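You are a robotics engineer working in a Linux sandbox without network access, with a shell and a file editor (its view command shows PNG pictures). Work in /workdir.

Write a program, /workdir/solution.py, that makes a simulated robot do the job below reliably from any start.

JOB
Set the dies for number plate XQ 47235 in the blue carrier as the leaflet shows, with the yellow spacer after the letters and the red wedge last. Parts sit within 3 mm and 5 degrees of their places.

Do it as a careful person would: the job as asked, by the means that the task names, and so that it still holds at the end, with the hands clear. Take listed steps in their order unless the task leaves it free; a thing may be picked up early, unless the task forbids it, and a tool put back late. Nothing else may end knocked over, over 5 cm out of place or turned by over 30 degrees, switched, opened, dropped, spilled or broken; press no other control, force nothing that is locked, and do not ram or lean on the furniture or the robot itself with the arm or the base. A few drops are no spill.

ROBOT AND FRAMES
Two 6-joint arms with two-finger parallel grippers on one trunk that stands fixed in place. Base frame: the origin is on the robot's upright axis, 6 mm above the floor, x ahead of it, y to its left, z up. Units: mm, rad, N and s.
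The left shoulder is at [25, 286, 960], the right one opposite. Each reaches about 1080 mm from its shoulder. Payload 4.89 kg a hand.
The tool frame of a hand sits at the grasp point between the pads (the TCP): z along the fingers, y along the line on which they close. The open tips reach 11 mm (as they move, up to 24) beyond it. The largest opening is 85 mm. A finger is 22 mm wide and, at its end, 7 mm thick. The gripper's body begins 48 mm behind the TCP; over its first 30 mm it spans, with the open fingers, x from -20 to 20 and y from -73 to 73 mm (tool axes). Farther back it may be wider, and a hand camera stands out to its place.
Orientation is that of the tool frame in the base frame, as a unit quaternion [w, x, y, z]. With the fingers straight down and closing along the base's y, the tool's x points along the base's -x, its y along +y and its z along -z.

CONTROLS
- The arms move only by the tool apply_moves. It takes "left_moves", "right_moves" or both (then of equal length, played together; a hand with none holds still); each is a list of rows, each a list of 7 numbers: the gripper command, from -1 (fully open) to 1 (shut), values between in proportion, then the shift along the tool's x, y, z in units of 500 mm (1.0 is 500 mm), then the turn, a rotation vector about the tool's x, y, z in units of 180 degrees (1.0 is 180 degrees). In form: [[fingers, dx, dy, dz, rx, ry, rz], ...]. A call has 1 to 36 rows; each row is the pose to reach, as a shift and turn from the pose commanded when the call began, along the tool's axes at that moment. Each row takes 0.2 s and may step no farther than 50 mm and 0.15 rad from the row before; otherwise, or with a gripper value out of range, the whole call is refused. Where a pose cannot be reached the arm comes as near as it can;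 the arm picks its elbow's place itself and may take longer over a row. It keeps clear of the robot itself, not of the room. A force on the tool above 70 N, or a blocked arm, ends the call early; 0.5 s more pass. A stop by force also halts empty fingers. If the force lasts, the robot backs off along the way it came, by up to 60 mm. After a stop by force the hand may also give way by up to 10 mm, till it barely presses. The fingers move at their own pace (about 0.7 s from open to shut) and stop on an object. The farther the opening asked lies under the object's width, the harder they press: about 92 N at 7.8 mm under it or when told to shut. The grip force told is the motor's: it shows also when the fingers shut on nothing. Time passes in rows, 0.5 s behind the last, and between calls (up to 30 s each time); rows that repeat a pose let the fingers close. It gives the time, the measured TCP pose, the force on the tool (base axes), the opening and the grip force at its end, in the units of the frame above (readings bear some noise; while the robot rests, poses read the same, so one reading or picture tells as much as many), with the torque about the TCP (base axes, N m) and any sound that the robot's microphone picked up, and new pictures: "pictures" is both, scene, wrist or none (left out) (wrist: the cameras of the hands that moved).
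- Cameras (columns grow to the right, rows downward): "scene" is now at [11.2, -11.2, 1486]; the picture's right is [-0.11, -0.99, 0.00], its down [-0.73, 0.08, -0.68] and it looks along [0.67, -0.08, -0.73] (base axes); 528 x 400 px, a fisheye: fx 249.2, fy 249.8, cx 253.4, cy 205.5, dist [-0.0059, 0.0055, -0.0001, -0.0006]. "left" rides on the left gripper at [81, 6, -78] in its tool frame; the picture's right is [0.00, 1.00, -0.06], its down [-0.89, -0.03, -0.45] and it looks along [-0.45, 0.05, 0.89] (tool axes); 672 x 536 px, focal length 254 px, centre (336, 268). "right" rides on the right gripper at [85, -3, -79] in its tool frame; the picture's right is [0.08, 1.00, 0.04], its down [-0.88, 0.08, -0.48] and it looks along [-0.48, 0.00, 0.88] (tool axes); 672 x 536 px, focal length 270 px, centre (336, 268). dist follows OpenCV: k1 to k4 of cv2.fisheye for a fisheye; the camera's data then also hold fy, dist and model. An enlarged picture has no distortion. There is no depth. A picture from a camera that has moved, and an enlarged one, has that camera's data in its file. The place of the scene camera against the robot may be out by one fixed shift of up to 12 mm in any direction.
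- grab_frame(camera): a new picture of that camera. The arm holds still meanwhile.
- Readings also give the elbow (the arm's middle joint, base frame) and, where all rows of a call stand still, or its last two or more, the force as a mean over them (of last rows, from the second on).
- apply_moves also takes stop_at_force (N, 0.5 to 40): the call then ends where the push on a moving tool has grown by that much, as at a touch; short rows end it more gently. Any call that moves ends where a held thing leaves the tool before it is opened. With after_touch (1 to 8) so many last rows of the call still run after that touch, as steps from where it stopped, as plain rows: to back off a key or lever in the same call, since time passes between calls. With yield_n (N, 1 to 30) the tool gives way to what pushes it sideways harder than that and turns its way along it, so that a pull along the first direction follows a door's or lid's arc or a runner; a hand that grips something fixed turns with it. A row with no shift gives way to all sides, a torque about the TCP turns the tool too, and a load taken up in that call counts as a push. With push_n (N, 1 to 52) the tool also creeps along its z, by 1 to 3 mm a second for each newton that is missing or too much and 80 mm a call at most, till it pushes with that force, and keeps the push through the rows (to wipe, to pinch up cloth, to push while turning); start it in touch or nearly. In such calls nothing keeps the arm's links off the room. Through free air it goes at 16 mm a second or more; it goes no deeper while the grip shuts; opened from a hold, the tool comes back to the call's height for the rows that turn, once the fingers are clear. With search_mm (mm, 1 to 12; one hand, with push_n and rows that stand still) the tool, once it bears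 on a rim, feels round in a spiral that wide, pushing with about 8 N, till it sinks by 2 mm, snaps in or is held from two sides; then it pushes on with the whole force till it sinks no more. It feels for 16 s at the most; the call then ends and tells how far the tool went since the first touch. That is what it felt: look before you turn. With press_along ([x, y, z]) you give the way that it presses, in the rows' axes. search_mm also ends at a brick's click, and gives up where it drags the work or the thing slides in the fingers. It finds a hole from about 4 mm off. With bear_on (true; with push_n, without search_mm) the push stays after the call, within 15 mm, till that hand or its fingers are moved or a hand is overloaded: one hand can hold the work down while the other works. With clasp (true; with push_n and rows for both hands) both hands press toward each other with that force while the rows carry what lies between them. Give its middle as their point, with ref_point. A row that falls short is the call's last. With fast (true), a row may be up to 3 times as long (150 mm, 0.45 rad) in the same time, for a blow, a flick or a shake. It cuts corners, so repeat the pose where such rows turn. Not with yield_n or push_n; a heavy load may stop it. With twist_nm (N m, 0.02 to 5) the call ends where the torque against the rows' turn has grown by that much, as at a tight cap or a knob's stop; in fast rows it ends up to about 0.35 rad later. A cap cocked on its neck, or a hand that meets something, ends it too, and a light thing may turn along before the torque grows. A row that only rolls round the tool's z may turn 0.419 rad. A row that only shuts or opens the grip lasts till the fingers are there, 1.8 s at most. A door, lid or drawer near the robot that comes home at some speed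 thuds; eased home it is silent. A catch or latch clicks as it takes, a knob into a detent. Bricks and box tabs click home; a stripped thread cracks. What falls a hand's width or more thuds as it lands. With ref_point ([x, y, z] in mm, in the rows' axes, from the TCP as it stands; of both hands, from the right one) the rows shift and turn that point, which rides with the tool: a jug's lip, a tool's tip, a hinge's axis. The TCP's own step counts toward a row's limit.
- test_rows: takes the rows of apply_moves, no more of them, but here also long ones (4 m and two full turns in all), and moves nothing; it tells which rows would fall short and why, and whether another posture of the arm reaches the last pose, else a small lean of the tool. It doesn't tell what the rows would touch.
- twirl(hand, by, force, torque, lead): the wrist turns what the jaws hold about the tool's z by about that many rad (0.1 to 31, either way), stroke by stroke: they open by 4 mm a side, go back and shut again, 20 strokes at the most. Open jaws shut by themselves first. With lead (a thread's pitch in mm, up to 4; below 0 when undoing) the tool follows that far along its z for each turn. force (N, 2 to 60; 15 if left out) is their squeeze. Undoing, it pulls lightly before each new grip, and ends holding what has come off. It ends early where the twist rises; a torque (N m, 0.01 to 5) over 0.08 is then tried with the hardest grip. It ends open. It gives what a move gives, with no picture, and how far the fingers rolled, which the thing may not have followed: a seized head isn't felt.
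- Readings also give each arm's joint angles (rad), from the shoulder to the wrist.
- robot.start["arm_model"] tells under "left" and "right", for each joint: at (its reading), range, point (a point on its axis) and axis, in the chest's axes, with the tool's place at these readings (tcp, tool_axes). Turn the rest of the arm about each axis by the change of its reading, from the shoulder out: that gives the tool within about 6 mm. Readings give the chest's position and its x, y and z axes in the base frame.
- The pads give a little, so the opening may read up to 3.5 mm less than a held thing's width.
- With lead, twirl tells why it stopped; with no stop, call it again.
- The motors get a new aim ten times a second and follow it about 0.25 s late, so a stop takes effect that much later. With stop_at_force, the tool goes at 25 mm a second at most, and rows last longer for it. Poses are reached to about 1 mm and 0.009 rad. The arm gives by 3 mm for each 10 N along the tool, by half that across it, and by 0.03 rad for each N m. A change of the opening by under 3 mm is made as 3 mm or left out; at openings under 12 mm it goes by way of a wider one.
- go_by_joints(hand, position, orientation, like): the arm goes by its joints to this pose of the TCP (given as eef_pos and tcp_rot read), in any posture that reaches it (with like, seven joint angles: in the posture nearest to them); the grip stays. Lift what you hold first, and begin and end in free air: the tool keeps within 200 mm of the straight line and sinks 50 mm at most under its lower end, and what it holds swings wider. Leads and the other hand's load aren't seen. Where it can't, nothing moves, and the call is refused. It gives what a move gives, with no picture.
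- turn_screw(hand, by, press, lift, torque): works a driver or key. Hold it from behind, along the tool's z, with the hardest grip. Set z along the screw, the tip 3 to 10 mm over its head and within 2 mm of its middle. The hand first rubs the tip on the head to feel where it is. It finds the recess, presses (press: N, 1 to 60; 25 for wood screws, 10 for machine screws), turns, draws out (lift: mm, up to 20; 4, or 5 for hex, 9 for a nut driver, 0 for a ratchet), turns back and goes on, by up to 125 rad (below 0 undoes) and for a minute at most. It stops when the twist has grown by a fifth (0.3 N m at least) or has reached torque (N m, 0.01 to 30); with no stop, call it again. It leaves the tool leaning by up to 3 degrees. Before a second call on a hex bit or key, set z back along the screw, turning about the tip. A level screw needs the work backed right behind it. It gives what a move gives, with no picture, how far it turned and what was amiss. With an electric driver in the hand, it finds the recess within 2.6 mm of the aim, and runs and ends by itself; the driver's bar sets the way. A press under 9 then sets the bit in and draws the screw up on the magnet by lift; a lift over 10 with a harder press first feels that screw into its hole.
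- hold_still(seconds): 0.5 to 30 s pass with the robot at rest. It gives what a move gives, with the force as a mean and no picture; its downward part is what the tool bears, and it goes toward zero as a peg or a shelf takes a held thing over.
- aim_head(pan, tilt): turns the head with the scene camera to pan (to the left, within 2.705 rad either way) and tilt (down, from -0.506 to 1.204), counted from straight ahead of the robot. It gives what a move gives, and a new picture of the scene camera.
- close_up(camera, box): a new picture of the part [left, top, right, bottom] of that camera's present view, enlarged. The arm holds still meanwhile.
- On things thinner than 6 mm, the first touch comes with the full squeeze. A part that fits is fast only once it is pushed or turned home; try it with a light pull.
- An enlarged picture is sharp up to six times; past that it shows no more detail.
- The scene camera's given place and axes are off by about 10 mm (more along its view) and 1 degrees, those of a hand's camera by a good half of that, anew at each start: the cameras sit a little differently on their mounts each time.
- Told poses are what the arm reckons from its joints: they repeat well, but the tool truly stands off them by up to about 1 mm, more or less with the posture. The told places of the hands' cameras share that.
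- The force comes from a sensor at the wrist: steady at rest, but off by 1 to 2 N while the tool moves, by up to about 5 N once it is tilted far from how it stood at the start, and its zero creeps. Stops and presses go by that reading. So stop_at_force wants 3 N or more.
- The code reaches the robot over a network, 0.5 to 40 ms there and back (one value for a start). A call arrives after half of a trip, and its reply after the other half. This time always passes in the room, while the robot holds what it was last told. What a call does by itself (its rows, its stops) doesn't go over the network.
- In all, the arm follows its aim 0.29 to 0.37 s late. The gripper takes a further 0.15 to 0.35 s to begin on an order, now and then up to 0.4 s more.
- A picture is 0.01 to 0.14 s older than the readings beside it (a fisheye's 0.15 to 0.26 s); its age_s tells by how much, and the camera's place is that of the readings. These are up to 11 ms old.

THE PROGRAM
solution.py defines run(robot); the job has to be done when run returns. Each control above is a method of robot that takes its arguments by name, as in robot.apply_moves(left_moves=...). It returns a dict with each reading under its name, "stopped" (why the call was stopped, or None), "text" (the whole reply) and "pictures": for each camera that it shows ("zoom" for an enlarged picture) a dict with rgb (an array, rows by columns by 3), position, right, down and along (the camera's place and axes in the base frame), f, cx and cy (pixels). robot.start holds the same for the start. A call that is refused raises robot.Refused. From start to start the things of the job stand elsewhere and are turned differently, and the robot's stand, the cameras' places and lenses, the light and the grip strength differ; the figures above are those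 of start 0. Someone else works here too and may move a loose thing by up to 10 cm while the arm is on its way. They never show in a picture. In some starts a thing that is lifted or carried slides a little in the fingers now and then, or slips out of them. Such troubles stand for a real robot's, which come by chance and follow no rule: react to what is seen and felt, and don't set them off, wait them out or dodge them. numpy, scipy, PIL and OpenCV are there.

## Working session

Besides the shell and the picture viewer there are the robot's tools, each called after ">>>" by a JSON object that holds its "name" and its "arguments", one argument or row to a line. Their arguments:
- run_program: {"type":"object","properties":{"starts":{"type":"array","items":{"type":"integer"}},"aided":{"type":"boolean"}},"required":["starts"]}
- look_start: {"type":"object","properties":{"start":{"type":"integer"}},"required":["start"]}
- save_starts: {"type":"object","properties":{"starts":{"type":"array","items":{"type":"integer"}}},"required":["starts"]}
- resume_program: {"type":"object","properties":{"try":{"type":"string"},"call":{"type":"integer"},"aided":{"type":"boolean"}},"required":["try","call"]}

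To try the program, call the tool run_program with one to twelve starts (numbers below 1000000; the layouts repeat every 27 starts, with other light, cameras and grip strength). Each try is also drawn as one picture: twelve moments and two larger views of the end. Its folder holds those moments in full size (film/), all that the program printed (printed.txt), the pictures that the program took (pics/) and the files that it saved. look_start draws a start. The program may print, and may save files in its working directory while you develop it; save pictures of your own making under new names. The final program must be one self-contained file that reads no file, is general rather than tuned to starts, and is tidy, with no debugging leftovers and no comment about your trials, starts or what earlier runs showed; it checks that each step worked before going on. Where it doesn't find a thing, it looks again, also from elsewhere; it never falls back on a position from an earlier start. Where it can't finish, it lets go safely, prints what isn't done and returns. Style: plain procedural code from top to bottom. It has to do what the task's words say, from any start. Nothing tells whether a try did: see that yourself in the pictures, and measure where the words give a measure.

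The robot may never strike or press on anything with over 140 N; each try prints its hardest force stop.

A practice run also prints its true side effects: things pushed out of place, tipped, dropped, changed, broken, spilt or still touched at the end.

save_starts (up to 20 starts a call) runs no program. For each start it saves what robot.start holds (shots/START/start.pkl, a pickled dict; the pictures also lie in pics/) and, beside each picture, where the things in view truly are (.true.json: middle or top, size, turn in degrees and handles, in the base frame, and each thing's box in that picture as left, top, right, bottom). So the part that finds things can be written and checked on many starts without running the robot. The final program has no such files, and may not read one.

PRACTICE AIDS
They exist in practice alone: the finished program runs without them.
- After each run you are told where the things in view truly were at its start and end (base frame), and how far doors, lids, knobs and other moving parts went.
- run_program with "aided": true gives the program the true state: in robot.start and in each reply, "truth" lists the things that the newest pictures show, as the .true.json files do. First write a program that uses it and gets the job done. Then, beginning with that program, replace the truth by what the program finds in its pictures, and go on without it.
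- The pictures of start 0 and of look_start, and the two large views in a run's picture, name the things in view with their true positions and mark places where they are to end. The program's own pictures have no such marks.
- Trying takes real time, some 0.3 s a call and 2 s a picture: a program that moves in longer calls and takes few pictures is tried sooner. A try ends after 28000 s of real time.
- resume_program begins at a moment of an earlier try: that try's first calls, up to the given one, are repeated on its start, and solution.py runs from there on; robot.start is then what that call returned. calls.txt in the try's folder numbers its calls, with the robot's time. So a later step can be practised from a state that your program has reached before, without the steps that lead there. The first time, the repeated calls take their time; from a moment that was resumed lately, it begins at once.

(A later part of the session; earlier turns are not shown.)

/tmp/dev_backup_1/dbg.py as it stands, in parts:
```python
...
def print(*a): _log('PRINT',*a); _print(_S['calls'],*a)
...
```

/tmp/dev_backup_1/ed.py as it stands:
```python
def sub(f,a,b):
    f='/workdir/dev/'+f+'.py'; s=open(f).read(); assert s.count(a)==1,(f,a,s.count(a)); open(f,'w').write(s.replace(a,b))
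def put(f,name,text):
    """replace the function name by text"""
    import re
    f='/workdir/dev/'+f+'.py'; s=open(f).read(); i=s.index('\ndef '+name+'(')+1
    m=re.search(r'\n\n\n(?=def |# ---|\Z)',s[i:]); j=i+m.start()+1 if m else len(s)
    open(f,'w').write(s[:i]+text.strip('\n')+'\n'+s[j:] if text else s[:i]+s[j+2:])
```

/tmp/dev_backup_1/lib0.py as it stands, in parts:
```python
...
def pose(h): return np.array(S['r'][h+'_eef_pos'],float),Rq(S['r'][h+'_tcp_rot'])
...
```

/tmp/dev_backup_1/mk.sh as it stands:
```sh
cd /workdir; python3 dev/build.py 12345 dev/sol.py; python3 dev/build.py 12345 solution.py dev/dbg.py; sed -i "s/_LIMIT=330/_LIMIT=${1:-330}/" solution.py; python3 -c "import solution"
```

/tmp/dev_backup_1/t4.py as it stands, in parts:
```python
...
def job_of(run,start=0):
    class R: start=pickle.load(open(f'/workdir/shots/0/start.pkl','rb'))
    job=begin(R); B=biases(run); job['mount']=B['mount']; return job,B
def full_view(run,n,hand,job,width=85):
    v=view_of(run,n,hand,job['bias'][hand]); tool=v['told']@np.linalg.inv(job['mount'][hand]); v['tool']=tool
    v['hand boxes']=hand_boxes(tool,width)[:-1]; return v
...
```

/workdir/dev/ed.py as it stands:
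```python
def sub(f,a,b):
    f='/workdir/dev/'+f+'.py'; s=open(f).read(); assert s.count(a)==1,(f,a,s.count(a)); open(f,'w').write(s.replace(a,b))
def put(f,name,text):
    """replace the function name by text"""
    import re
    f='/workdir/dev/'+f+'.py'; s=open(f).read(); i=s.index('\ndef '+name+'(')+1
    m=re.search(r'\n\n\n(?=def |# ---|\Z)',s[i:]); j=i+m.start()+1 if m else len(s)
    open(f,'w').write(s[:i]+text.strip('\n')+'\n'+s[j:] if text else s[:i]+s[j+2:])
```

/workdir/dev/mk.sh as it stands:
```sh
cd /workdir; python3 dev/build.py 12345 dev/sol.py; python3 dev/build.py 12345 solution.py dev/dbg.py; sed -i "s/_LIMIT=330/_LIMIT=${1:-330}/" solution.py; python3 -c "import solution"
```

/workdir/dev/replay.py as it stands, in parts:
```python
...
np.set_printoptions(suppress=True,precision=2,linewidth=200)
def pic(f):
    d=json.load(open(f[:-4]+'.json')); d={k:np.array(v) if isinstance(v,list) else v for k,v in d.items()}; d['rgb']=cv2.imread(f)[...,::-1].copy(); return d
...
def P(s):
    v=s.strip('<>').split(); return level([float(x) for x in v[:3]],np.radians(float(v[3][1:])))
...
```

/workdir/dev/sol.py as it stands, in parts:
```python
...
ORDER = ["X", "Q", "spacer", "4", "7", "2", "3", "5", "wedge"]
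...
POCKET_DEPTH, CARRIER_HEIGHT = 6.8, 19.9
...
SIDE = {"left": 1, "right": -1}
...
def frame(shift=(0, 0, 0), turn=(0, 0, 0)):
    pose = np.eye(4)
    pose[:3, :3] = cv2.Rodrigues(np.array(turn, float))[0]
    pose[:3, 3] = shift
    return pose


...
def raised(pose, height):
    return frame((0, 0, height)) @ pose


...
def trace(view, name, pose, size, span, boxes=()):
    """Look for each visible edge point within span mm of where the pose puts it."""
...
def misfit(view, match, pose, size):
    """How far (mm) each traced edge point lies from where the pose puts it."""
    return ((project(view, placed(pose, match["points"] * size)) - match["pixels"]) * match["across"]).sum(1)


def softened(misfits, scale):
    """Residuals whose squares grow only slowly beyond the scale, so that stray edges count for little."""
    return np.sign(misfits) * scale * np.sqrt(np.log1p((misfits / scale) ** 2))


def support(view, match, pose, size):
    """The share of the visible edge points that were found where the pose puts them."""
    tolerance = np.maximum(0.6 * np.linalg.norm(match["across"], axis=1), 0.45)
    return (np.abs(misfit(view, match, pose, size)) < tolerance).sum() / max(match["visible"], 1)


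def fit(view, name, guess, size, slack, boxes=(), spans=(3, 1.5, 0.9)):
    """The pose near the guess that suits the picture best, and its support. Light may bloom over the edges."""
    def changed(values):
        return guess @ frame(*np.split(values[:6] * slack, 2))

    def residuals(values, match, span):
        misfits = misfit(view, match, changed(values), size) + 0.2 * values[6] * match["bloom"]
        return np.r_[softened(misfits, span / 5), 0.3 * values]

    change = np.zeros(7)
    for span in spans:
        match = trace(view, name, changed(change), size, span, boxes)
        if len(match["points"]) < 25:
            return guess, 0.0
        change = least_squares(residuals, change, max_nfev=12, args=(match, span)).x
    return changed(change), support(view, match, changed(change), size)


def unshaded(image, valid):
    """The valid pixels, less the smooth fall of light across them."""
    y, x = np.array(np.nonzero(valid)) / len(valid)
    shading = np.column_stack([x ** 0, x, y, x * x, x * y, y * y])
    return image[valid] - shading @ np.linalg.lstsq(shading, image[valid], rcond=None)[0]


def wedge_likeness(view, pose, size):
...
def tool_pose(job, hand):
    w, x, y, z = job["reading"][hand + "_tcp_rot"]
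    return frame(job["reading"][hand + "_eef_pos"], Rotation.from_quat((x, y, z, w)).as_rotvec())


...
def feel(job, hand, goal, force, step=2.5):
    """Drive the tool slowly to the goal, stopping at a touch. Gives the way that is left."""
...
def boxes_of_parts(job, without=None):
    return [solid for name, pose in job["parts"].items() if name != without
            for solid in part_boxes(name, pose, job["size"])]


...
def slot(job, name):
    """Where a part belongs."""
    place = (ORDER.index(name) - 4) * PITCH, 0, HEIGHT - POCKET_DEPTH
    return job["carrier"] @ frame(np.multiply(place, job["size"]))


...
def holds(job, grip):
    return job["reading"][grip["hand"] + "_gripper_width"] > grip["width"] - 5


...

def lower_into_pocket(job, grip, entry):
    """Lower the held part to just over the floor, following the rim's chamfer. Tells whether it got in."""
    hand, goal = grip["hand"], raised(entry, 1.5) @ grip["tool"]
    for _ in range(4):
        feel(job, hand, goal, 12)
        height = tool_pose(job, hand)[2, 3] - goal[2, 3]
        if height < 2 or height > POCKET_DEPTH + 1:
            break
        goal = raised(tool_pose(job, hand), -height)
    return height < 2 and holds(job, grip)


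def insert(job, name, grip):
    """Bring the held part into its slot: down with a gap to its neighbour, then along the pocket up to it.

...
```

```bash
cd /workdir && grep -n "fit -> (<[^>]*> 0\.[0-8][0-9]) carrier" -B1 -A3 runs/026*/log.txt | cut -c1-200; grep -h "true_cameras" runs/02[56]*/log.txt | cut -c1-330
```

```text
runs/026_start55/log.txt-371-242 inspect  right (X Q spacer 4 7 2 3 5 wedge)
runs/026_start55/log.txt:372:244  fit -> (<875.7 -153.1 756.3 y-96.0 s0.0> 0.75) carrier view#244 moved [-0.3  0.1  0. ]
runs/026_start55/log.txt-373-244  seated  view#244 X -> True [0.7 0.1 0. ]
runs/026_start55/log.txt-374-244  seated  view#244 Q -> True [ 0.3 -0.   0. ]
runs/026_start55/log.txt-375-244  seated  view#244 spacer -> True [ 0.1 -0.2  0. ]
--
runs/026_start56/log.txt-391-253 inspect  right (X Q spacer 4 7 2 3 5 wedge)
runs/026_start56/log.txt:392:255  fit -> (<812.8 -81.9 759.4 y-91.5 s0.0> 0.89) carrier view#255 moved [-0.6 -0.2  0. ]
runs/026_start56/log.txt-393-255  seated  view#255 X -> True [ 0.2 -0.4  0. ]
runs/026_start56/log.txt-394-255  seated  view#255 Q -> True [-0.2 -0.7  0. ]
runs/026_start56/log.txt-395-255  seated  view#255 spacer -> True [-0.4 -0.9  0. ]
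--
runs/026_start60/log.txt-310-209  measure_held  5 {left w54 m6.5 tilt-21.2 tcp[-9.  0. 14.]} -> (view#209 <855.2 -71.7 799.7 y-89.7 s0.9>) {left w54 m6.5 tilt-21.2 tcp[-9.  0. 14.]}
runs/026_start60/log.txt:311:209  fit -> (<855.5 -6.8 756.6 y-89.4 s0.0> 0.86) carrier view#209 moved [-0.   0.1  0. ]
runs/026_start60/log.txt-312-210     TRUTH figure five die [856.0, -105.0, 793.0] -90.0 1 [782.0, 804.0] 
runs/026_start60/log.txt-313-211      TRUTH figure five die [857.0, -105.0, 763.0] -90.0 1 [752.0, 775.0] 
runs/026_start60/log.txt-314-211  feel  left <856.4 -96.8 783.8 y-89.6 s158.8> -> 0.66 at <856.2 -96.2 784.0 y-89.6 s159.0> F[0.1, -0.3, -0.4] w54.4/58 
--
runs/026_start62/log.txt-61- 49  measure_held  X {right w53 m6.5 tilt0.0 tcp[ 0.3  1.1 11.7]} -> (view#49 <783.3 120.8 817.5 y-87.5 s0.1>) {right w53 m6.5 tilt0.0 tcp[ 0.3  1.1 11.7]}
runs/026_start62/log.txt:62: 49  fit -> (<791.0 -36.4 773.4 y-87.1 s0.0> 0.87) carrier view#49 moved [ 0.3 -0.6  0. ]
runs/026_start62/log.txt-63- 50     TRUTH letter x die [785.0, 86.0, 810.0] -87.0 0 [799.0, 820.0] 
runs/026_start62/log.txt-64- 51      TRUTH letter x die [786.0, 86.0, 781.0] -87.0 0 [771.0, 792.0] 
runs/026_start62/log.txt-65- 51  feel  right <786.0 86.1 797.9 y-86.9 s180.0> -> 2.74 at <786.3 86.3 800.6 y-86.9 s179.8> F[-3.1, -0.5, 2.8] w52.4/36 
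--
runs/026_start62/log.txt-226-147  measure_held  2 {right w53 m6.5 tilt0.4 tcp[-0.4 -0.4 12.1]} -> (view#147 <794.9 -99.9 816.3 y-87.1 s0.5>) {right w53 m6.5 tilt0.4 tcp[-0.4 -0.4 12.1]}
runs/026_start62/log.txt:227:147  fit -> (<792.2 -35.6 773.4 y-87.2 s0.0> 0.89) carrier view#147 moved [-0.  0.  0.]
runs/026_start62/log.txt-228-148     TRUTH figure two die [793.0, -68.0, 810.0] -87.0 0 [799.0, 820.0] 
runs/026_start62/log.txt-229-149      TRUTH figure two die [793.0, -68.0, 779.0] -87.0 0 [769.0, 790.0] 
runs/026_start62/log.txt-230-149  feel  right <793.4 -68.5 798.2 y92.7 s179.6> -> 0.65 at <793.8 -68.1 798.6 y92.8 s179.6> F[-0.9, -0.2, -1.0] w52.4/39 
 28 true_cameras  -> True <808.1 -21.9 761.7 y-94.2 s0.0> size 1.0493 [5.  1.5 0.3] [0.22, 0.06, 0.27] [ 0.2 -0.9 10. ] [-0.13, 0.41, -0.48] found/support 1.00/1.00 1.00/0.98 1.00/1.00 1.00/0.98 1.00/0.97 1.00/1.00 1.00/1.00 1.00/0.98 1.00/1.00 1.00/0.99 1.00/1.00 1.00/0.99
 28 true_cameras  -> True <863.6 157.5 758.0 y-83.0 s0.0> size 1.0387 [1.6 8.5 1.1] [0.39, 0.21, -0.3] [  3.3  -1.6 -13.2] [0.1, -0.09, -0.08] found/support 1.00/1.00 1.00/1.00 1.00/1.00 1.00/0.96 1.00/0.84 1.00/0.99 1.00/0.97 1.00/1.00 1.00/1.00 1.00/1.00 1.00/1.00 1.00/1.00
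 28 true_cameras  -> True <805.8 5.0 759.3 y-86.2 s0.0> size 0.9850 [-1.  -0.5 -6.6] [-0.02, -0.15, 0.37] [ 1.1 -3.3  7.6] [-0.09, -0.24, -0.21] found/support 1.00/1.00 1.00/0.99 1.00/0.99 1.00/0.99 1.00/0.99 1.00/1.00 1.00/1.00 1.00/1.00 1.00/0.90 1.00/0.99 1.00/1.00 1.00/1.00
 28 true_cameras  -> True <765.3 99.6 767.8 y-85.0 s0.0> size 1.0490 [-0.6  5.9  4.9] [0.42, -0.15, -0.75] [ 6.3 -2.   0.9] [0.25, -0.42, -0.33] found/support 1.00/1.00 1.00/1.00 1.00/1.00 1.00/1.00 1.00/0.99 1.00/0.96 1.00/0.99 1.00/0.95 1.00/0.98 1.00/0.99 1.00/1.00 1.00/1.00
 28 true_cameras  -> True <776.1 42.8 761.4 y-87.1 s0.0> size 0.9839 [-3.5 -0.9  3.8] [-0.58, 0.35, -0.47] [-1.7 -1.3  3. ] [-0.14, 0.34, 0.14] found/support 1.00/1.00 1.00/1.00 1.00/0.97 1.00/0.93 1.00/0.87 1.00/0.92 1.00/1.00 1.00/1.00 1.00/0.97 1.00/0.90 1.00/1.00 1.00/0.99
 28 true_cameras  -> True <791.7 19.4 770.1 y-86.4 s0.0> size 1.0101 [2.5 5.4 0.8] [0.2, 0.37, 0.14] [ 0.3 -5.6  5.3] [-0.71, 0.74, -0.8] found/support 1.00/1.00 1.00/1.00 1.00/1.00 1.00/1.00 1.00/1.00 1.00/1.00 1.00/1.00 1.00/0.90 1.00/1.00 1.00/1.00 1.00/0.96 1.00/1.00
 28 true_cameras  -> True <763.0 -36.5 756.3 y-95.7 s0.0> size 1.0354 [-2.5 -3.4  3.7] [-0.03, 0.25, -0.15] [ 5.7 -6.3 -8.4] [0.03, 0.01, 0.2] found/support 1.00/1.00 1.00/1.00 1.00/1.00 1.00/1.00 1.00/1.00 1.00/1.00 1.00/1.00 1.00/0.94 1.00/0.96 1.00/0.99 1.00/0.97 1.00/0.92
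 28 true_cameras  -> True <801.1 -33.7 766.1 y-84.9 s0.0> size 1.0576 [-0.2 -5.  -6.1] [-0.39, 0.34, -0.53] [ 0.9  2.8 -8.1] [0.33, 0.53, 0.01] found/support 1.00/1.00 1.00/1.00 1.00/1.00 1.00/0.98 1.00/0.90 1.00/0.88 0.74/0.74 0.91/0.89 1.00/1.00 1.00/0.99 1.00/1.00 1.00/0.89
 28 true_cameras  -> True <847.1 60.3 773.8 y-88.0 s0.0> size 0.9837 [-5.5  4.6 -0.6] [0.16, -0.13, -0.34] [-3.4 -0.9  0.4] [0.47, -0.04, 0.33] found/support 1.00/1.00 1.00/1.00 1.00/1.00 1.00/1.00 1.00/1.00 1.00/0.99 1.00/1.00 1.00/1.00 1.00/0.97 1.00/1.00 1.00/1.00 1.00/1.00
 28 true_cameras  -> True <847.6 -54.0 768.3 y-85.9 s0.0> size 1.0249 [-2.1  5.2  0.4] [-0.51, -0.48, -0.21] [6.6 2.  6.4] [0.07, -0.22, 0.09] found/support 1.00/1.00 1.00/0.95 1.00/1.00 1.00/1.00 1.00/1.00 1.00/0.99 1.00/1.00 1.00/0.90 1.00/0.93 1.00/0.98 1.00/1.00 1.00/1.00
 28 true_cameras  -> True <807.5 -21.7 760.9 y-94.3 s0.0> size 1.0465 [ 1.7  2.1 -2.2] [-0.31, -0.31, -0.55] [-4.9  2.6  3.1] [-0.26, -0.28, -0.27] found/support 1.00/1.00 1.00/1.00 1.00/0.99 1.00/1.00 1.00/0.99 1.00/1.00 1.00/1.00 1.00/0.79 1.00/1.00 1.00/1.00 1.00/1.00 1.00/0.99
 28 true_cameras  -> True <820.2 106.1 756.9 y-87.0 s0.0> size 1.0183 [ -0.2  -2.8 -12.2] [0.25, 1.05, -0.45] [-3.6  1.  -4.8] [0.02, 1.02, -0.03] found/support 1.00/1.00 1.00/1.00 1.00/0.97 1.00/0.98 1.00/1.00 1.00/0.89 1.00/1.00 1.00/0.79 1.00/1.00 1.00/0.98 1.00/0.96 1.00/0.93
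 28 true_cameras  -> True <770.9 23.6 773.4 y-84.4 s0.0> size 0.9923 [-7.8 -2.8 -2.3] [0.74, 0.28, -0.61] [ 1.8 -2.1 10.9] [-0.1, -0.01, 0.2] found/support 1.00/1.00 1.00/1.00 1.00/1.00 1.00/1.00 1.00/1.00 1.00/1.00 1.00/1.00 1.00/0.97 1.00/1.00 1.00/0.95 1.00/1.00 1.00/1.00
 28 true_cameras  -> True <763.6 69.9 758.9 y-83.5 s0.0> size 0.9999 [-5.1 -6.5  1.9] [-0.26, 0.39, 0.02] [ 2.  -0.3  2.6] [0.29, 0.52, 0.4] found/support 1.00/1.00 1.00/1.00 1.00/1.00 1.00/1.00 1.00/1.00 1.00/1.00 1.00/1.00 1.00/0.95 1.00/0.88 1.00/1.00 1.00/1.00 1.00/1.00
 29 true_cameras  -> True <875.4 -153.6 756.3 y-95.9 s0.0> size 0.9992 [5.5 1.1 0.7] [0.12, 0.17, -0.17] [-0.2 -3.3 -0.4] [-0.29, -0.37, -0.37] found/support 1.00/0.99 1.00/0.99 1.00/0.92 1.00/0.90 1.00/0.97 1.00/0.98 1.00/1.00 1.00/0.95 1.00/0.96 1.00/0.96 1.00/0.89 1.00/0.92
 28 true_cameras  -> True <812.4 -82.5 759.4 y-91.4 s0.0> size 0.9997 [-5.5 -0.5  8. ] [-0.62, 0.03, -0.3] [-0.8 -0.1 -4.1] [-0.17, 0.14, 0.11] found/support 1.00/1.00 1.00/1.00 1.00/1.00 1.00/0.96 1.00/0.84 1.00/1.00 1.00/1.00 1.00/1.00 1.00/0.97 1.00/0.98 1.00/0.97 1.00/0.99
 29 true_cameras  -> True <863.6 158.6 756.9 y-83.1 s0.0> size 1.0385 [ 0.9 -7.3  3. ] [-0.01, -0.47, 0.1] [ 4.1  2.  -5.6] [0.23, 0.44, 0.4] found/support 1.00/1.00 1.00/1.00 1.00/1.00 1.00/1.00 1.00/1.00 1.00/1.00 1.00/0.97 1.00/0.95 1.00/0.98 1.00/1.00 1.00/1.00 1.00/1.00
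 28 true_cameras  -> True <794.3 63.6 759.2 y-93.4 s0.0> size 1.0067 [ 2.6 -4.  -9.1] [0.54, -0.12, 0.61] [-2.3 -2.5  2.7] [0.22, -0.29, 0.02] found/support 1.00/1.00 1.00/0.93 1.00/1.00 1.00/0.99 1.00/0.99 1.00/0.98 1.00/1.00 1.00/1.00 1.00/1.00 1.00/0.99 1.00/1.00 1.00/1.00
 28 true_cameras  -> True <806.2 5.0 759.6 y-86.1 s0.0> size 0.9861 [-1.7 -4.7  2.2] [0.4, 0.03, 0.12] [ 2.8  1.3 -6.2] [0.44, -0.55, 0.38] found/support 1.00/1.00 1.00/1.00 1.00/0.99 1.00/0.98 1.00/0.98 1.00/0.91 1.00/1.00 1.00/0.92 1.00/0.96 1.00/1.00 1.00/1.00 1.00/1.00
 28 true_cameras  -> True <855.3 -7.8 756.6 y-89.4 s0.0> size 1.0310 [ 1.6  2.1 12.9] [-0.06, -0.32, 0.36] [ 2.1 -4.2 12.8] [0.04, -0.66, 0.26] found/support 1.00/1.00 1.00/0.95 1.00/0.99 1.00/0.99 1.00/0.99 1.00/0.94 1.00/1.00 1.00/0.90 1.00/0.98 1.00/1.00 1.00/1.00 1.00/1.00
 28 true_cameras  -> True <765.0 100.1 767.5 y-85.1 s0.0> size 1.0494 [-0.4 -3.8 -0.2] [-0.14, 0.24, -0.61] [-1.2 -0.5  5.9] [0.08, 0.19, 0.1] found/support 1.00/1.00 1.00/1.00 1.00/0.99 1.00/1.00 1.00/0.99 1.00/1.00 1.00/1.00 1.00/0.99 1.00/1.00 1.00/1.00 1.00/1.00 1.00/0.94
 28 true_cameras  -> True <791.5 -36.0 773.4 y-87.1 s0.0> size 0.9957 [2.3 5.9 2. ] [-0.09, -0.01, 0.27] [  2.3   3.2 -12.5] [0.01, 0.1, 0.26] found/support 1.00/1.00 1.00/1.00 1.00/0.99 1.00/0.97 1.00/1.00 1.00/1.00 1.00/1.00 1.00/0.91 0.95/0.84 1.00/0.98 1.00/1.00 1.00/0.95
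 28 true_cameras  -> True <872.0 115.0 757.2 y-84.4 s0.0> size 1.0174 [-3.8  1.9  0.8] [0.07, 0.27, -0.32] [-2.6  0.4  0.5] [-0.05, 0.41, 0.48] found/support 1.00/1.00 1.00/0.98 1.00/1.00 1.00/1.00 1.00/1.00 1.00/1.00 1.00/0.99 1.00/0.97 1.00/0.96 1.00/0.99 1.00/0.97 1.00/1.00
 28 true_cameras  -> True <821.4 147.1 767.6 y-87.3 s0.0> size 1.0083 [ 5.3 -6.1  5.6] [-0.37, -1.07, -0.49] [-1.9 -2.1 18.3] [0.22, -0.02, -0.02] found/support 1.00/1.00 1.00/0.99 1.00/0.99 1.00/0.99 1.00/0.97 1.00/0.99 1.00/1.00 1.00/0.98 1.00/1.00 1.00/1.00 1.00/1.00 1.00/0.99
```

```bash
cd /workdir/dev && cat > /tmp/c.py <<'EOF'
from t4 import *
job,B=job_of('26_55'); job['size'],job['carrier']=B['size'],B['carrier']; job['bias']={h:B[h] for h in SIDE}
v=full_view('26_55',244,'right',job,61); s=B['size']; job['parts']={k:slot(job,k) for k in ORDER}
img=np.uint8(v['rgb'])[...,::-1].copy(); k=2.4; img=cv2.resize(img,None,fx=k,fy=k); p=P('<875.7 -153.1 756.3 y-96.0>')
m=trace(v,'carrier',p,s,1.5,v['hand boxes']+boxes_of_parts(job)); e=misfit(v,m,p,s)
for q,x in zip(m['pixels'],e): cv2.circle(img,tuple(np.int32((q+.5)*k)),2,(0,255,0) if abs(x)<.45 else (0,0,255),-1)
for name,sel in (('near',m['points'][:,1]<-33),('far',m['points'][:,1]>33),('first',m['points'][:,0]<-147.5),('last',m['points'][:,0]>147.5)): print(name,sel.sum(),np.percentile(e[sel],(10,50,90)) if sel.any() else '')
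cv2.imwrite('/tmp/m.png',img[350:950])
EOF
PYTHONPATH=$PYTHONPATH:. python3 /tmp/c.py; sed -n 58,80p ../runs/026_start62/log.txt | cut -c1-200
```

```text
near 0 
far 148 [0.38 0.62 0.9 ]
first 34 [0.69 0.91 0.99]
last 34 [-0.26 -0.14  0.06]
 47 insert  X {right w53 m6.5 tilt-0.0 tcp[ 0.   0.  11.5]}
 48     TRUTH letter x die [784.0, 120.0, 810.0] -87.0 0 [799.0, 820.0] 
 49   best_fit -> (<783.3 120.8 817.5 y-87.5 s0.1> 0.97) X view#49 moved [-0.3 -1.1 -0.2]
 49  measure_held  X {right w53 m6.5 tilt0.0 tcp[ 0.3  1.1 11.7]} -> (view#49 <783.3 120.8 817.5 y-87.5 s0.1>) {right w53 m6.5 tilt0.0 tcp[ 0.3  1.1 11.7]}
 49  fit -> (<791.0 -36.4 773.4 y-87.1 s0.0> 0.87) carrier view#49 moved [ 0.3 -0.6  0. ]
 50     TRUTH letter x die [785.0, 86.0, 810.0] -87.0 0 [799.0, 820.0] 
 51      TRUTH letter x die [786.0, 86.0, 781.0] -87.0 0 [771.0, 792.0] 
 51  feel  right <786.0 86.1 797.9 y-86.9 s180.0> -> 2.74 at <786.3 86.3 800.6 y-86.9 s179.8> F[-3.1, -0.5, 2.8] w52.4/36 
 52  feel  right <786.3 86.3 797.9 y-86.9 s179.8> -> 2.44 at <786.0 86.4 800.3 y-86.9 s180.0> F[-2.6, 0.2, 2.3] w52.4/36 
 53  feel  right <786.0 86.4 797.9 y-86.9 s180.0> -> 2.42 at <786.0 86.4 800.3 y-86.9 s180.0> F[-2.8, 0.2, 2.1] w52.4/36 
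 54      TRUTH letter x die [786.0, 86.0, 779.0] -87.0 0 [768.0, 789.0] 
 54  feel  right <786.0 86.4 797.9 y-86.9 s180.0> -> 0.43 at <786.2 86.2 798.2 y-86.9 s179.8> F[-2.6, -0.2, -1.0] w52.4/36 
 55      TRUTH letter x die [786.0, 88.0, 779.0] -87.0 0 [768.0, 789.0] 
 55  feel  right <785.8 89.9 797.9 y-86.9 s180.0> -> 1.17 at <786.1 88.8 798.2 y-87.0 s179.9> F[-0.5, -2.7, -0.8] w52.4/36 
 56      TRUTH letter x die [786.0, 88.0, 777.0] -87.0 0 [767.0, 787.0] 
 56  feel  right <785.8 89.9 785.9 y-86.9 s180.0> -> 10.23 at <786.1 88.4 796.0 y-87.0 s179.9> F[-4.8, -6.0, 14.9] w52.4/36 
 57     play short <785.8 89.9 785.9 y-86.9 s180.0> at <786.1 88.4 796.0 y-86.9 s180.0> F[-0.4, -0.2, -0.3] w60.8/0  None
 57  set_fingers  right 60.57 -> None at <786.1 88.4 796.0 y-86.9 s180.0> F[-0.4, -0.2, -0.3] w60.8/0 
 58  check_flat  right X
 59   best_fit -> (<785.2 89.4 783.5 y-87.3 s0.5> 0.98) X view#59 moved [-1.   0.4 -1.1]
 59 = -> True 
 59 inspect  right (X)
 61  fit -> (<792.1 -35.9 773.4 y-87.2 s0.0> 1.00) carrier view#61 moved [-0.1  0.6  0. ]
```

View /tmp/m.png

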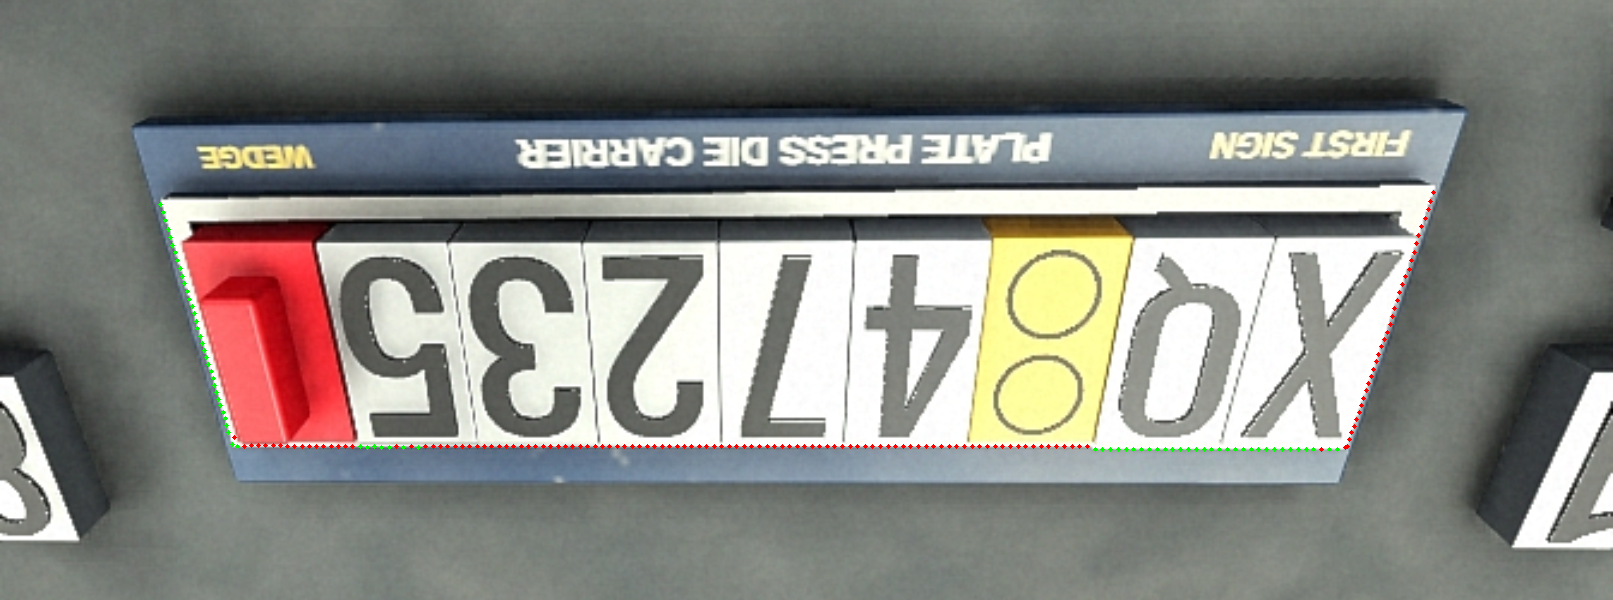

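```bash
cd /workdir/dev && cat > ev2.py <<'EOF'
# how the parts went into the pocket
import glob,re,sys,collections
C=collections.Counter()
for f in sorted(sum((glob.glob('/workdir/runs/%s*/log.txt'%a) for a in sys.argv[1:]),[])):
    cur=None
    for l in open(f):
        if 'measure_held' in l: cur=[l.split()[0:1]+l.split()[2:7]]
        elif cur is not None and ' feel ' in l: m=re.search(r'(<.*?>) -> (\S+) at (<.*?>) F(\[.*?\])',l); cur.append(m[2]+m[4]+' '.join(m[3].split()[:2]))
        elif cur is not None and ('set_fingers' in l or 'PRINT' in l):
            n=len(cur)-1-(1 if cur[0][1]=='wedge' else 2); C[n]+=1
            if n>1: print(f.split('/')[-2],*cur[0],*cur[1:n+1])
            cur=None
print(C)
EOF
python3 ev2.py 018 020 024 025 026
```

```text
020_start11 89 spacer {right w52 m6.5 tilt-0.3 2.26[-2.5, -1.1, 3.7]<772.7 102.0 0.31[-0.3, -0.4, 0.0]<772.7 101.7
020_start18 164 7 {left w54 m6.5 tilt0.3 2.03[-3.2, 0.2, 4.9]<820.9 104.9 0.41[-2.0, 0.4, -0.2]<820.9 105.3
020_start27 106 4 {left w53 m6.5 tilt-0.1 2.39[-2.8, -1.5, 4.1]<760.7 98.2 0.25[0.0, -0.1, -0.7]<760.9 98.2
020_start29 149 2 {right w53 m6.5 tilt0.4 2.10[-2.3, 0.1, 2.8]<811.5 -114.3 0.44[-1.2, 0.4, -0.5]<811.7 -114.4
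024_start15 183 3 {left w52 m6.5 tilt8.1 2.76[-2.6, 0.9, 5.0]<849.4 0.4 2.22[-4.2, 0.7, 4.3]<848.9 0.1 0.69[-3.2, 0.7, -0.2]<848.8 -0.4
024_start33 94 Q {left w55 m6.5 tilt-0.1 2.75[-3.6, 0.6, 4.4]<855.4 87.3 0.26[-2.0, -0.4, -0.3]<855.4 87.4
026_start62 49 X {right w53 m6.5 tilt0.0 2.74[-3.1, -0.5, 2.8]<786.3 86.3 2.44[-2.6, 0.2, 2.3]<786.0 86.4 2.42[-2.8, 0.2, 2.1]<786.0 86.4 0.43[-2.6, -0.2, -1.0]<786.2 86.2
026_start62 89 spacer {left w53 m6.5 tilt-0.1 2.32[-2.2, 0.5, 4.1]<788.6 24.5 0.22[-0.5, 0.2, -0.4]<788.8 24.6
026_start62 166 3 {left w53 m6.5 tilt-0.1 2.57[-2.3, -0.2, 3.5]<795.3 -99.8 2.43[-2.5, 0.0, 3.3]<795.3 -99.8 0.30[-3.4, 0.5, -0.5]<795.1 -99.8
026_start63 192 2 {left w54 m6.5 tilt0.4 2.32[-3.2, 0.3, 3.5]<875.2 80.3 0.14[-0.1, -0.2, -1.0]<875.2 80.4
026_start64 72 Q {left w53 m6.5 tilt-8.1 2.49[-2.1, 0.2, 4.3]<817.2 243.0 2.38[-2.3, 0.4, 4.5]<817.1 243.0 2.38[-2.2, 0.4, 4.3]<817.1 243.0 0.25[-0.3, 0.0, -0.4]<817.0 243.2
Counter({1: 479, 2: 7, -2: 3, 3: 2, 4: 2})
```

```bash
cd /workdir && cat > /tmp/e.py <<'EOF'
from ed import *
put('p5','lower_into_pocket','''
def lower_into_pocket(job, grip, entry):
    """Lower the held part to just over the floor, giving way to the rim's chamfer. Tells whether it got in."""
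    hand, goal = grip["hand"], raised(entry, 1.5) @ grip["tool"]
    untouched = np.array(job["reading"][hand + "_force"])
    for _ in range(5):
        feel(job, hand, goal, 12)
        height = tool_pose(job, hand)[2, 3] - goal[2, 3]
        if height < 2 or height > POCKET_DEPTH + 1:
            break
        aside = np.clip(0.15 * (job["reading"][hand + "_force"] - untouched)[:2], -0.5, 0.5)
        goal = frame((*aside, -height)) @ tool_pose(job, hand)
    return height < 2 and holds(job, grip)
''')
put('p2','support','')
put('p2','fit','''
def fit(view, name, guess, size, slack, boxes=(), spans=(3, 1.5, 0.9)):
    """The pose near the guess that suits the picture best, and the share of the visible edges that lie there.

    Light may bloom over the edges, so a common widening is fitted along with the pose.
    """
    def changed(values):
        return guess @ frame(*np.split(values[:6] * slack, 2))

    def misfits(values, match):
        return misfit(view, match, changed(values), size) + 0.2 * values[6] * match["bloom"]

    def residuals(values, match, span):
        return np.r_[softened(misfits(values, match), span / 5), 0.3 * values]

    change = np.zeros(7)
    for span in spans:
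        match = trace(view, name, changed(change), size, span, boxes)
        if len(match["points"]) < 25:
            return guess, 0.0
        change = least_squares(residuals, change, max_nfev=12, args=(match, span)).x
    change[6] = np.clip(change[6], -2, 2)
    close = np.abs(misfits(change, match)) < np.maximum(0.6 * np.abs(match["bloom"]), 0.45)
    return changed(change), close.sum() / match["visible"]
''')
sup='''
def support(view, match, pose, size):
    tolerance = np.maximum(0.6 * np.linalg.norm(match["across"], axis=1), 0.45)
    return (np.abs(misfit(view, match, pose, size)) < tolerance).sum() / max(match["visible"], 1)
'''
sub('dbg','_LIMIT=330\n','_LIMIT=330'+sup)
sub('replay','def pic(f):',sup+'def pic(f):')
EOF
PYTHONPATH=dev python3 /tmp/e.py && bash dev/mk.sh 700; cd dev; (python3 t13.py real syn > /tmp/o2 2>&1 &  python3 t13.py up | tail -2; wait; cat /tmp/o2 | grep -v "^ *\[")
```

```text
pan-scan 95 [0.82 0.86 0.91 0.97 1.  ] [0.82 0.92 0.96 0.98 1.  ] [0.67 0.72 0.78 0.99 1.  ] [ 0.    0.    0.    0.   13.92] [-17.61 -10.28  -7.54  -2.39  10.5 ]
row-scan 70 [0.9  0.9  0.92 0.94 0.98] [0.9  0.9  0.92 0.94 0.99] [0.75 0.76 0.81 0.89 1.  ] [0. 0. 0. 0. 0.] [ 3.62  4.05  4.7   7.93 14.06]
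58 [ 0.76  0.87  0.61 13.   25.89]
60 [0.66 0.79 0.51 0.   5.1 ]
62 [ 0.77  0.85  0.62  9.31 10.67]
64 [ 0.63  0.74  0.5   0.   -0.04]
337 [ 0.67  0.88  0.59 10.96 27.03]
339 [ 0.66  0.8   0.51  8.99 10.15]
341 [ 0.65  0.85  0.5   0.   13.13]
343 [0.72 0.79 0.57 0.   6.2 ]
356 [ 0.8   0.8   0.66  9.57 23.56]
358 [ 0.73  0.8   0.59  9.8  16.43]
360 [ 0.8   0.87  0.67 21.37 -1.62]
362 [ 0.83  0.85  0.68 13.78 15.4 ]
374 [ 0.81  0.81  0.7   9.62 23.51]
376 [ 0.66  0.78  0.51  0.   28.6 ]
378 [ 0.83  0.88  0.68 22.02 -1.15]
380 [ 0.8   0.85  0.65 13.93 15.03]
396 [ 0.98  0.98  1.    0.   -0.2 ]
up accepted 24 merit [0.94 0.96 1.  ] like [0.94 0.96 1.  ] share [0.99 1.   1.  ]
lean accepted 24 merit [0.9  0.98 0.99] like [0.95 0.98 0.99] share [0.78 1.   1.  ]
side accepted 1 merit [0.58 0.72 0.88] like [0.7  0.8  0.91] share [0.44 0.59 0.73]
end accepted 0 merit [0.34 0.58 0.82] like [0.47 0.71 0.85] share [0.22 0.44 0.67]
down accepted 22 merit [0.72 0.99 1.  ] like [0.86 0.99 1.  ] share [0.58 1.   1.  ]
118 accepted 0 merit [0.54 0.69 0.87] like [0.71 0.8  0.96] share [0.33 0.55 0.73]
end115 accepted 1 merit [0.39 0.59 0.94] like [0.59 0.74 0.98] share [0.25 0.44 0.8 ]
```

```bash
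cd /workdir && wc -l dev/p*.py && cat dev/p1.py
```

```text
  209 dev/p1.py
  404 dev/p2.py
  357 dev/p3.py
  167 dev/p4.py
  289 dev/p5.py
 1426 total
"""Set the dies of number plate XQ 47235, the spacer and the wedge in the blue carrier.

Both hand cameras are first trued up on the carrier's white rim. Then each part, in the leaflet's order, is
found by its shape, gripped by its ends, measured in the fingers, lowered into the pocket and checked there.
A part that no hand can take straight to its place is first set down on a free spot of the pan.

Poses are 4 x 4 matrices in the base frame, in mm and rad. A part's frame lies in the middle of its top face,
x along its width and y up its sign. The carrier's lies in the middle of its rim's top, x towards the wedge.
"""
from itertools import product

import cv2
import numpy as np
from scipy.ndimage import gaussian_filter1d
from scipy.optimize import least_squares
from scipy.spatial.transform import Rotation

ORDER = ["X", "Q", "spacer", "4", "7", "2", "3", "5", "wedge"]
EITHER_WAY = ("spacer", "wedge")

# Proportions of the things. One common factor, job["size"], is measured and scales them all.
WIDTH, LENGTH, HEIGHT = 31.1, 52.8, 18.1
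FACE = (15.28, 26.13)                   # half sides of a die's top, less its rounded edges
RELIEF = 2.6                            # height of a sign
RINGS = (12.74, 10.87, 9.38)            # the spacer's rings: place, outer and inner radius
HANDLE = (6.2, 18.4, 16.0)              # the wedge's handle: half sides and height
TAPER = (3.9, 5.9)                      # the chamfer round the wedge's foot: width and height
RIM, POCKET, PLATE = (147.8, 33.4), (141.2, 26.8), (154.5, 49.0)    # half sides
POCKET_DEPTH, CARRIER_HEIGHT = 6.8, 19.9
PITCH = 31.35
PAN_RIM, PAN_FLOOR = 8.0, 5.0           # the pan's rim over its floor, and its floor over the bench

# A die's plain faces: the die's half sides with that face up, and the turn that brings it up.
PLAIN = {"back": ((WIDTH / 2, LENGTH / 2, HEIGHT / 2), (0, np.pi, 0)),
         "side": ((HEIGHT / 2, LENGTH / 2, WIDTH / 2), (0, np.pi / 2, 0)),
         "end": ((WIDTH / 2, HEIGHT / 2, LENGTH / 2), (np.pi / 2, 0, 0))}

@@SIGNS@@
# The arm: upper arm and forearm together, sideways offset of the wrist, its last link, and the tool.
ARM, WRIST_OFFSET, WRIST_LINK, TOOL = 817.0, 134.0, 100.0, 242.0
MAX_ROLL = np.radians(172.5)
MAX_OPENING, FINGER_HALF_WIDTH = 85.0, 11.0
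SIDE = {"left": 1, "right": -1}
DOWN = np.diag([-1.0, 1.0, -1.0, 1.0])

BENCH = (800.0, 0.0, 760.0)             # where the search for the carrier begins
HOVER = 45.0                            # a hand looks at a part from this far over its grip
CARRY = 25.0                            # a carried part's foot stays this far over the carrier's rim

# How far a fit may plausibly stray from its guess, along and about the thing's own axes.
LEVEL = (5, 5, 5, 0, 0, 0.1)
LOOSE = (5, 5, 10, 0.1, 0.1, 0.1)
IN_PLANE = (3, 3, 0, 0, 0, 0.03)
SIDEWAYS = (0.3, 3, 0, 0, 0, 0.03)
GRIPPED = (5, 1, 3, 0, 0.1, 0.01)


class Trouble(Exception):
    """A step did not work."""


# ---------------------------------------------------------------- geometry

def frame(shift=(0, 0, 0), turn=(0, 0, 0)):
    pose = np.eye(4)
    pose[:3, :3] = cv2.Rodrigues(np.array(turn, float))[0]
    pose[:3, 3] = shift
    return pose


def level(position, yaw):
    return frame(position, (0, 0, yaw))


def raised(pose, height):
    return frame((0, 0, height)) @ pose


def yaw_of(pose):
    return np.arctan2(pose[1, 0], pose[0, 0])


def levelled(pose):
    return level(pose[:3, 3], yaw_of(pose))


def slope_of(pose):
    return np.arccos(np.clip(pose[2, 2], -1, 1))


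def wrapped(angle):
    return (angle + np.pi) % (2 * np.pi) - np.pi


def placed(pose, points):
    return np.asarray(points) @ pose[:3, :3].T + pose[:3, 3]


def local(pose, points):
    return (np.asarray(points) - pose[:3, 3]) @ pose[:3, :3]


def offset(origin, pose):
    """The shift and the rotation vector that lead from origin to pose, in origin's axes."""
    step = np.linalg.inv(origin) @ pose
    return step[:3, 3], Rotation.from_matrix(step[:3, :3]).as_rotvec()


def around(pose, step):
    """The pose and its four neighbours."""
    return [pose @ frame((x * step, y * step, 0)) for x, y in ((0, 0), (-1, 0), (1, 0), (0, -1), (0, 1))]


def box(pose, half, low, high):
    """An upright box in a thing's frame, as its middle's pose and its half sides."""
    return pose @ frame((0, 0, (low + high) / 2)), np.array([half[0], half[1], (high - low) / 2])


def corners(solid):
    return placed(solid[0], np.array(list(product((-1, 1), repeat=3))) * solid[1])


def turned(pose, turn, size):
    """A part's pose after a turn about its middle."""
    middle = frame((0, 0, -HEIGHT / 2 * size))
    return pose @ middle @ frame(turn=turn) @ np.linalg.inv(middle)


def part_boxes(name, pose, size):
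    boxes = [box(pose, (WIDTH / 2 * size, LENGTH / 2 * size), -HEIGHT * size, 0)]
    if name == "wedge":
        boxes.append(box(pose, np.multiply(HANDLE, size), 0, HANDLE[2] * size))
    elif name != "spacer":
        boxes.append(box(pose, (12 * size, 23 * size), 0, RELIEF * size))
    return boxes


def wall_boxes(pose, inner, outer, low, high):
    """The four walls of a rectangular rim."""
    middle, thick = np.add(outer, inner) / 2, np.subtract(outer, inner) / 2
    return ([box(pose @ frame((sign * middle[0], 0, 0)), (thick[0], outer[1]), low, high) for sign in (1, -1)]
            + [box(pose @ frame((0, sign * middle[1], 0)), (outer[0], thick[1]), low, high) for sign in (1, -1)])


def clearance(first, second):
    """A lower bound of the gap between two sets of boxes; below 0 where two of them may overlap."""
    (poses, halves), (others, other_halves) = (map(np.array, zip(*boxes)) for boxes in (first, second))
    between = others[None, :, :3, 3] - poses[:, None, :3, 3]
    cosines = np.abs(np.einsum("aki,bkj->abij", poses[:, :3, :3], others[:, :3, :3]))
    ours = (np.abs(np.einsum("abk,aki->abi", between, poses[:, :3, :3])) - halves[:, None]
            - np.einsum("abij,bj->abi", cosines, other_halves))
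    theirs = (np.abs(np.einsum("abk,bkj->abj", between, others[:, :3, :3])) - other_halves
              - np.einsum("abij,ai->abj", cosines, halves))
    return np.maximum(ours, theirs).max(2).min()


def hidden(points, eye, boxes):
    """Which points have a box between them and the eye."""
    blocked = np.zeros(len(points), bool)
    for pose, half in boxes:
        start = local(pose, points)
        way = local(pose, eye) - start + 1e-9
        first, second = (-half + 0.3 - start) / way, (half - 0.3 - start) / way
        enter, leave = np.minimum(first, second).max(1), np.maximum(first, second).min(1)
        blocked |= (enter < leave) & (leave > 0)
    return blocked


def rectangle(half):
    return np.array([(1, 1), (-1, 1), (-1, -1), (1, -1)]) * np.asarray(half[:2])


def outlines(name):
    """The dark marks on a part's top, as polygons that have the dark on their left."""
    if name == "spacer":
        angles = np.linspace(0, 2 * np.pi, 36, endpoint=False)
        circle = np.c_[np.cos(angles), np.sin(angles)]
        return [ring + (0, y) for y in (RINGS[0], -RINGS[0]) for ring in (circle * RINGS[1], circle[::-1] * RINGS[2])]
    return [np.array([corner.split(",") for corner in loop.split()], float) / 10 for loop in SIGNS[name].split("|")]


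def wedge_corners():
    """The corners of the wedge's body, and those of its handle."""
    half, origin = np.array([WIDTH, LENGTH]) / 2, np.eye(4)
    body = [corners(box(origin, half, TAPER[1] - HEIGHT, 0)), corners(box(origin, half - TAPER[0], -HEIGHT, 0))]
    return np.vstack(body), corners(box(origin, HANDLE, 0, HANDLE[2]))


def wedge_shadows(eye):
    """The outlines that the wedge's body and handle cast on its top's plane from the eye, with their heights."""
    shadows = []
    for points in wedge_corners():
        points[:, :2] = eye[:2] + (points[:, :2] - eye[:2]) * eye[2] / (eye[2] - points[:, 2:])
        shadows.append(points[cv2.convexHull(np.float32(points[:, :2]), returnPoints=False)[:, 0]])
    return shadows


def along(polygon, step):
    """Points along a polygon's sides, and the level outward normals there."""
    polygon = np.pad(polygon, ((0, 0), (0, 3 - polygon.shape[1])))
    points, normals = [], []
    for start, side in zip(polygon, np.roll(polygon, -1, axis=0) - polygon):
        length = np.hypot(*side[:2])
        count = int(np.ceil(length / step))
        points += [start + side * (k + 0.5) / count for k in range(count)]
        normals += [(side[1] / length, -side[0] / length, 0)] * count
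    return np.array(points), np.array(normals)
```

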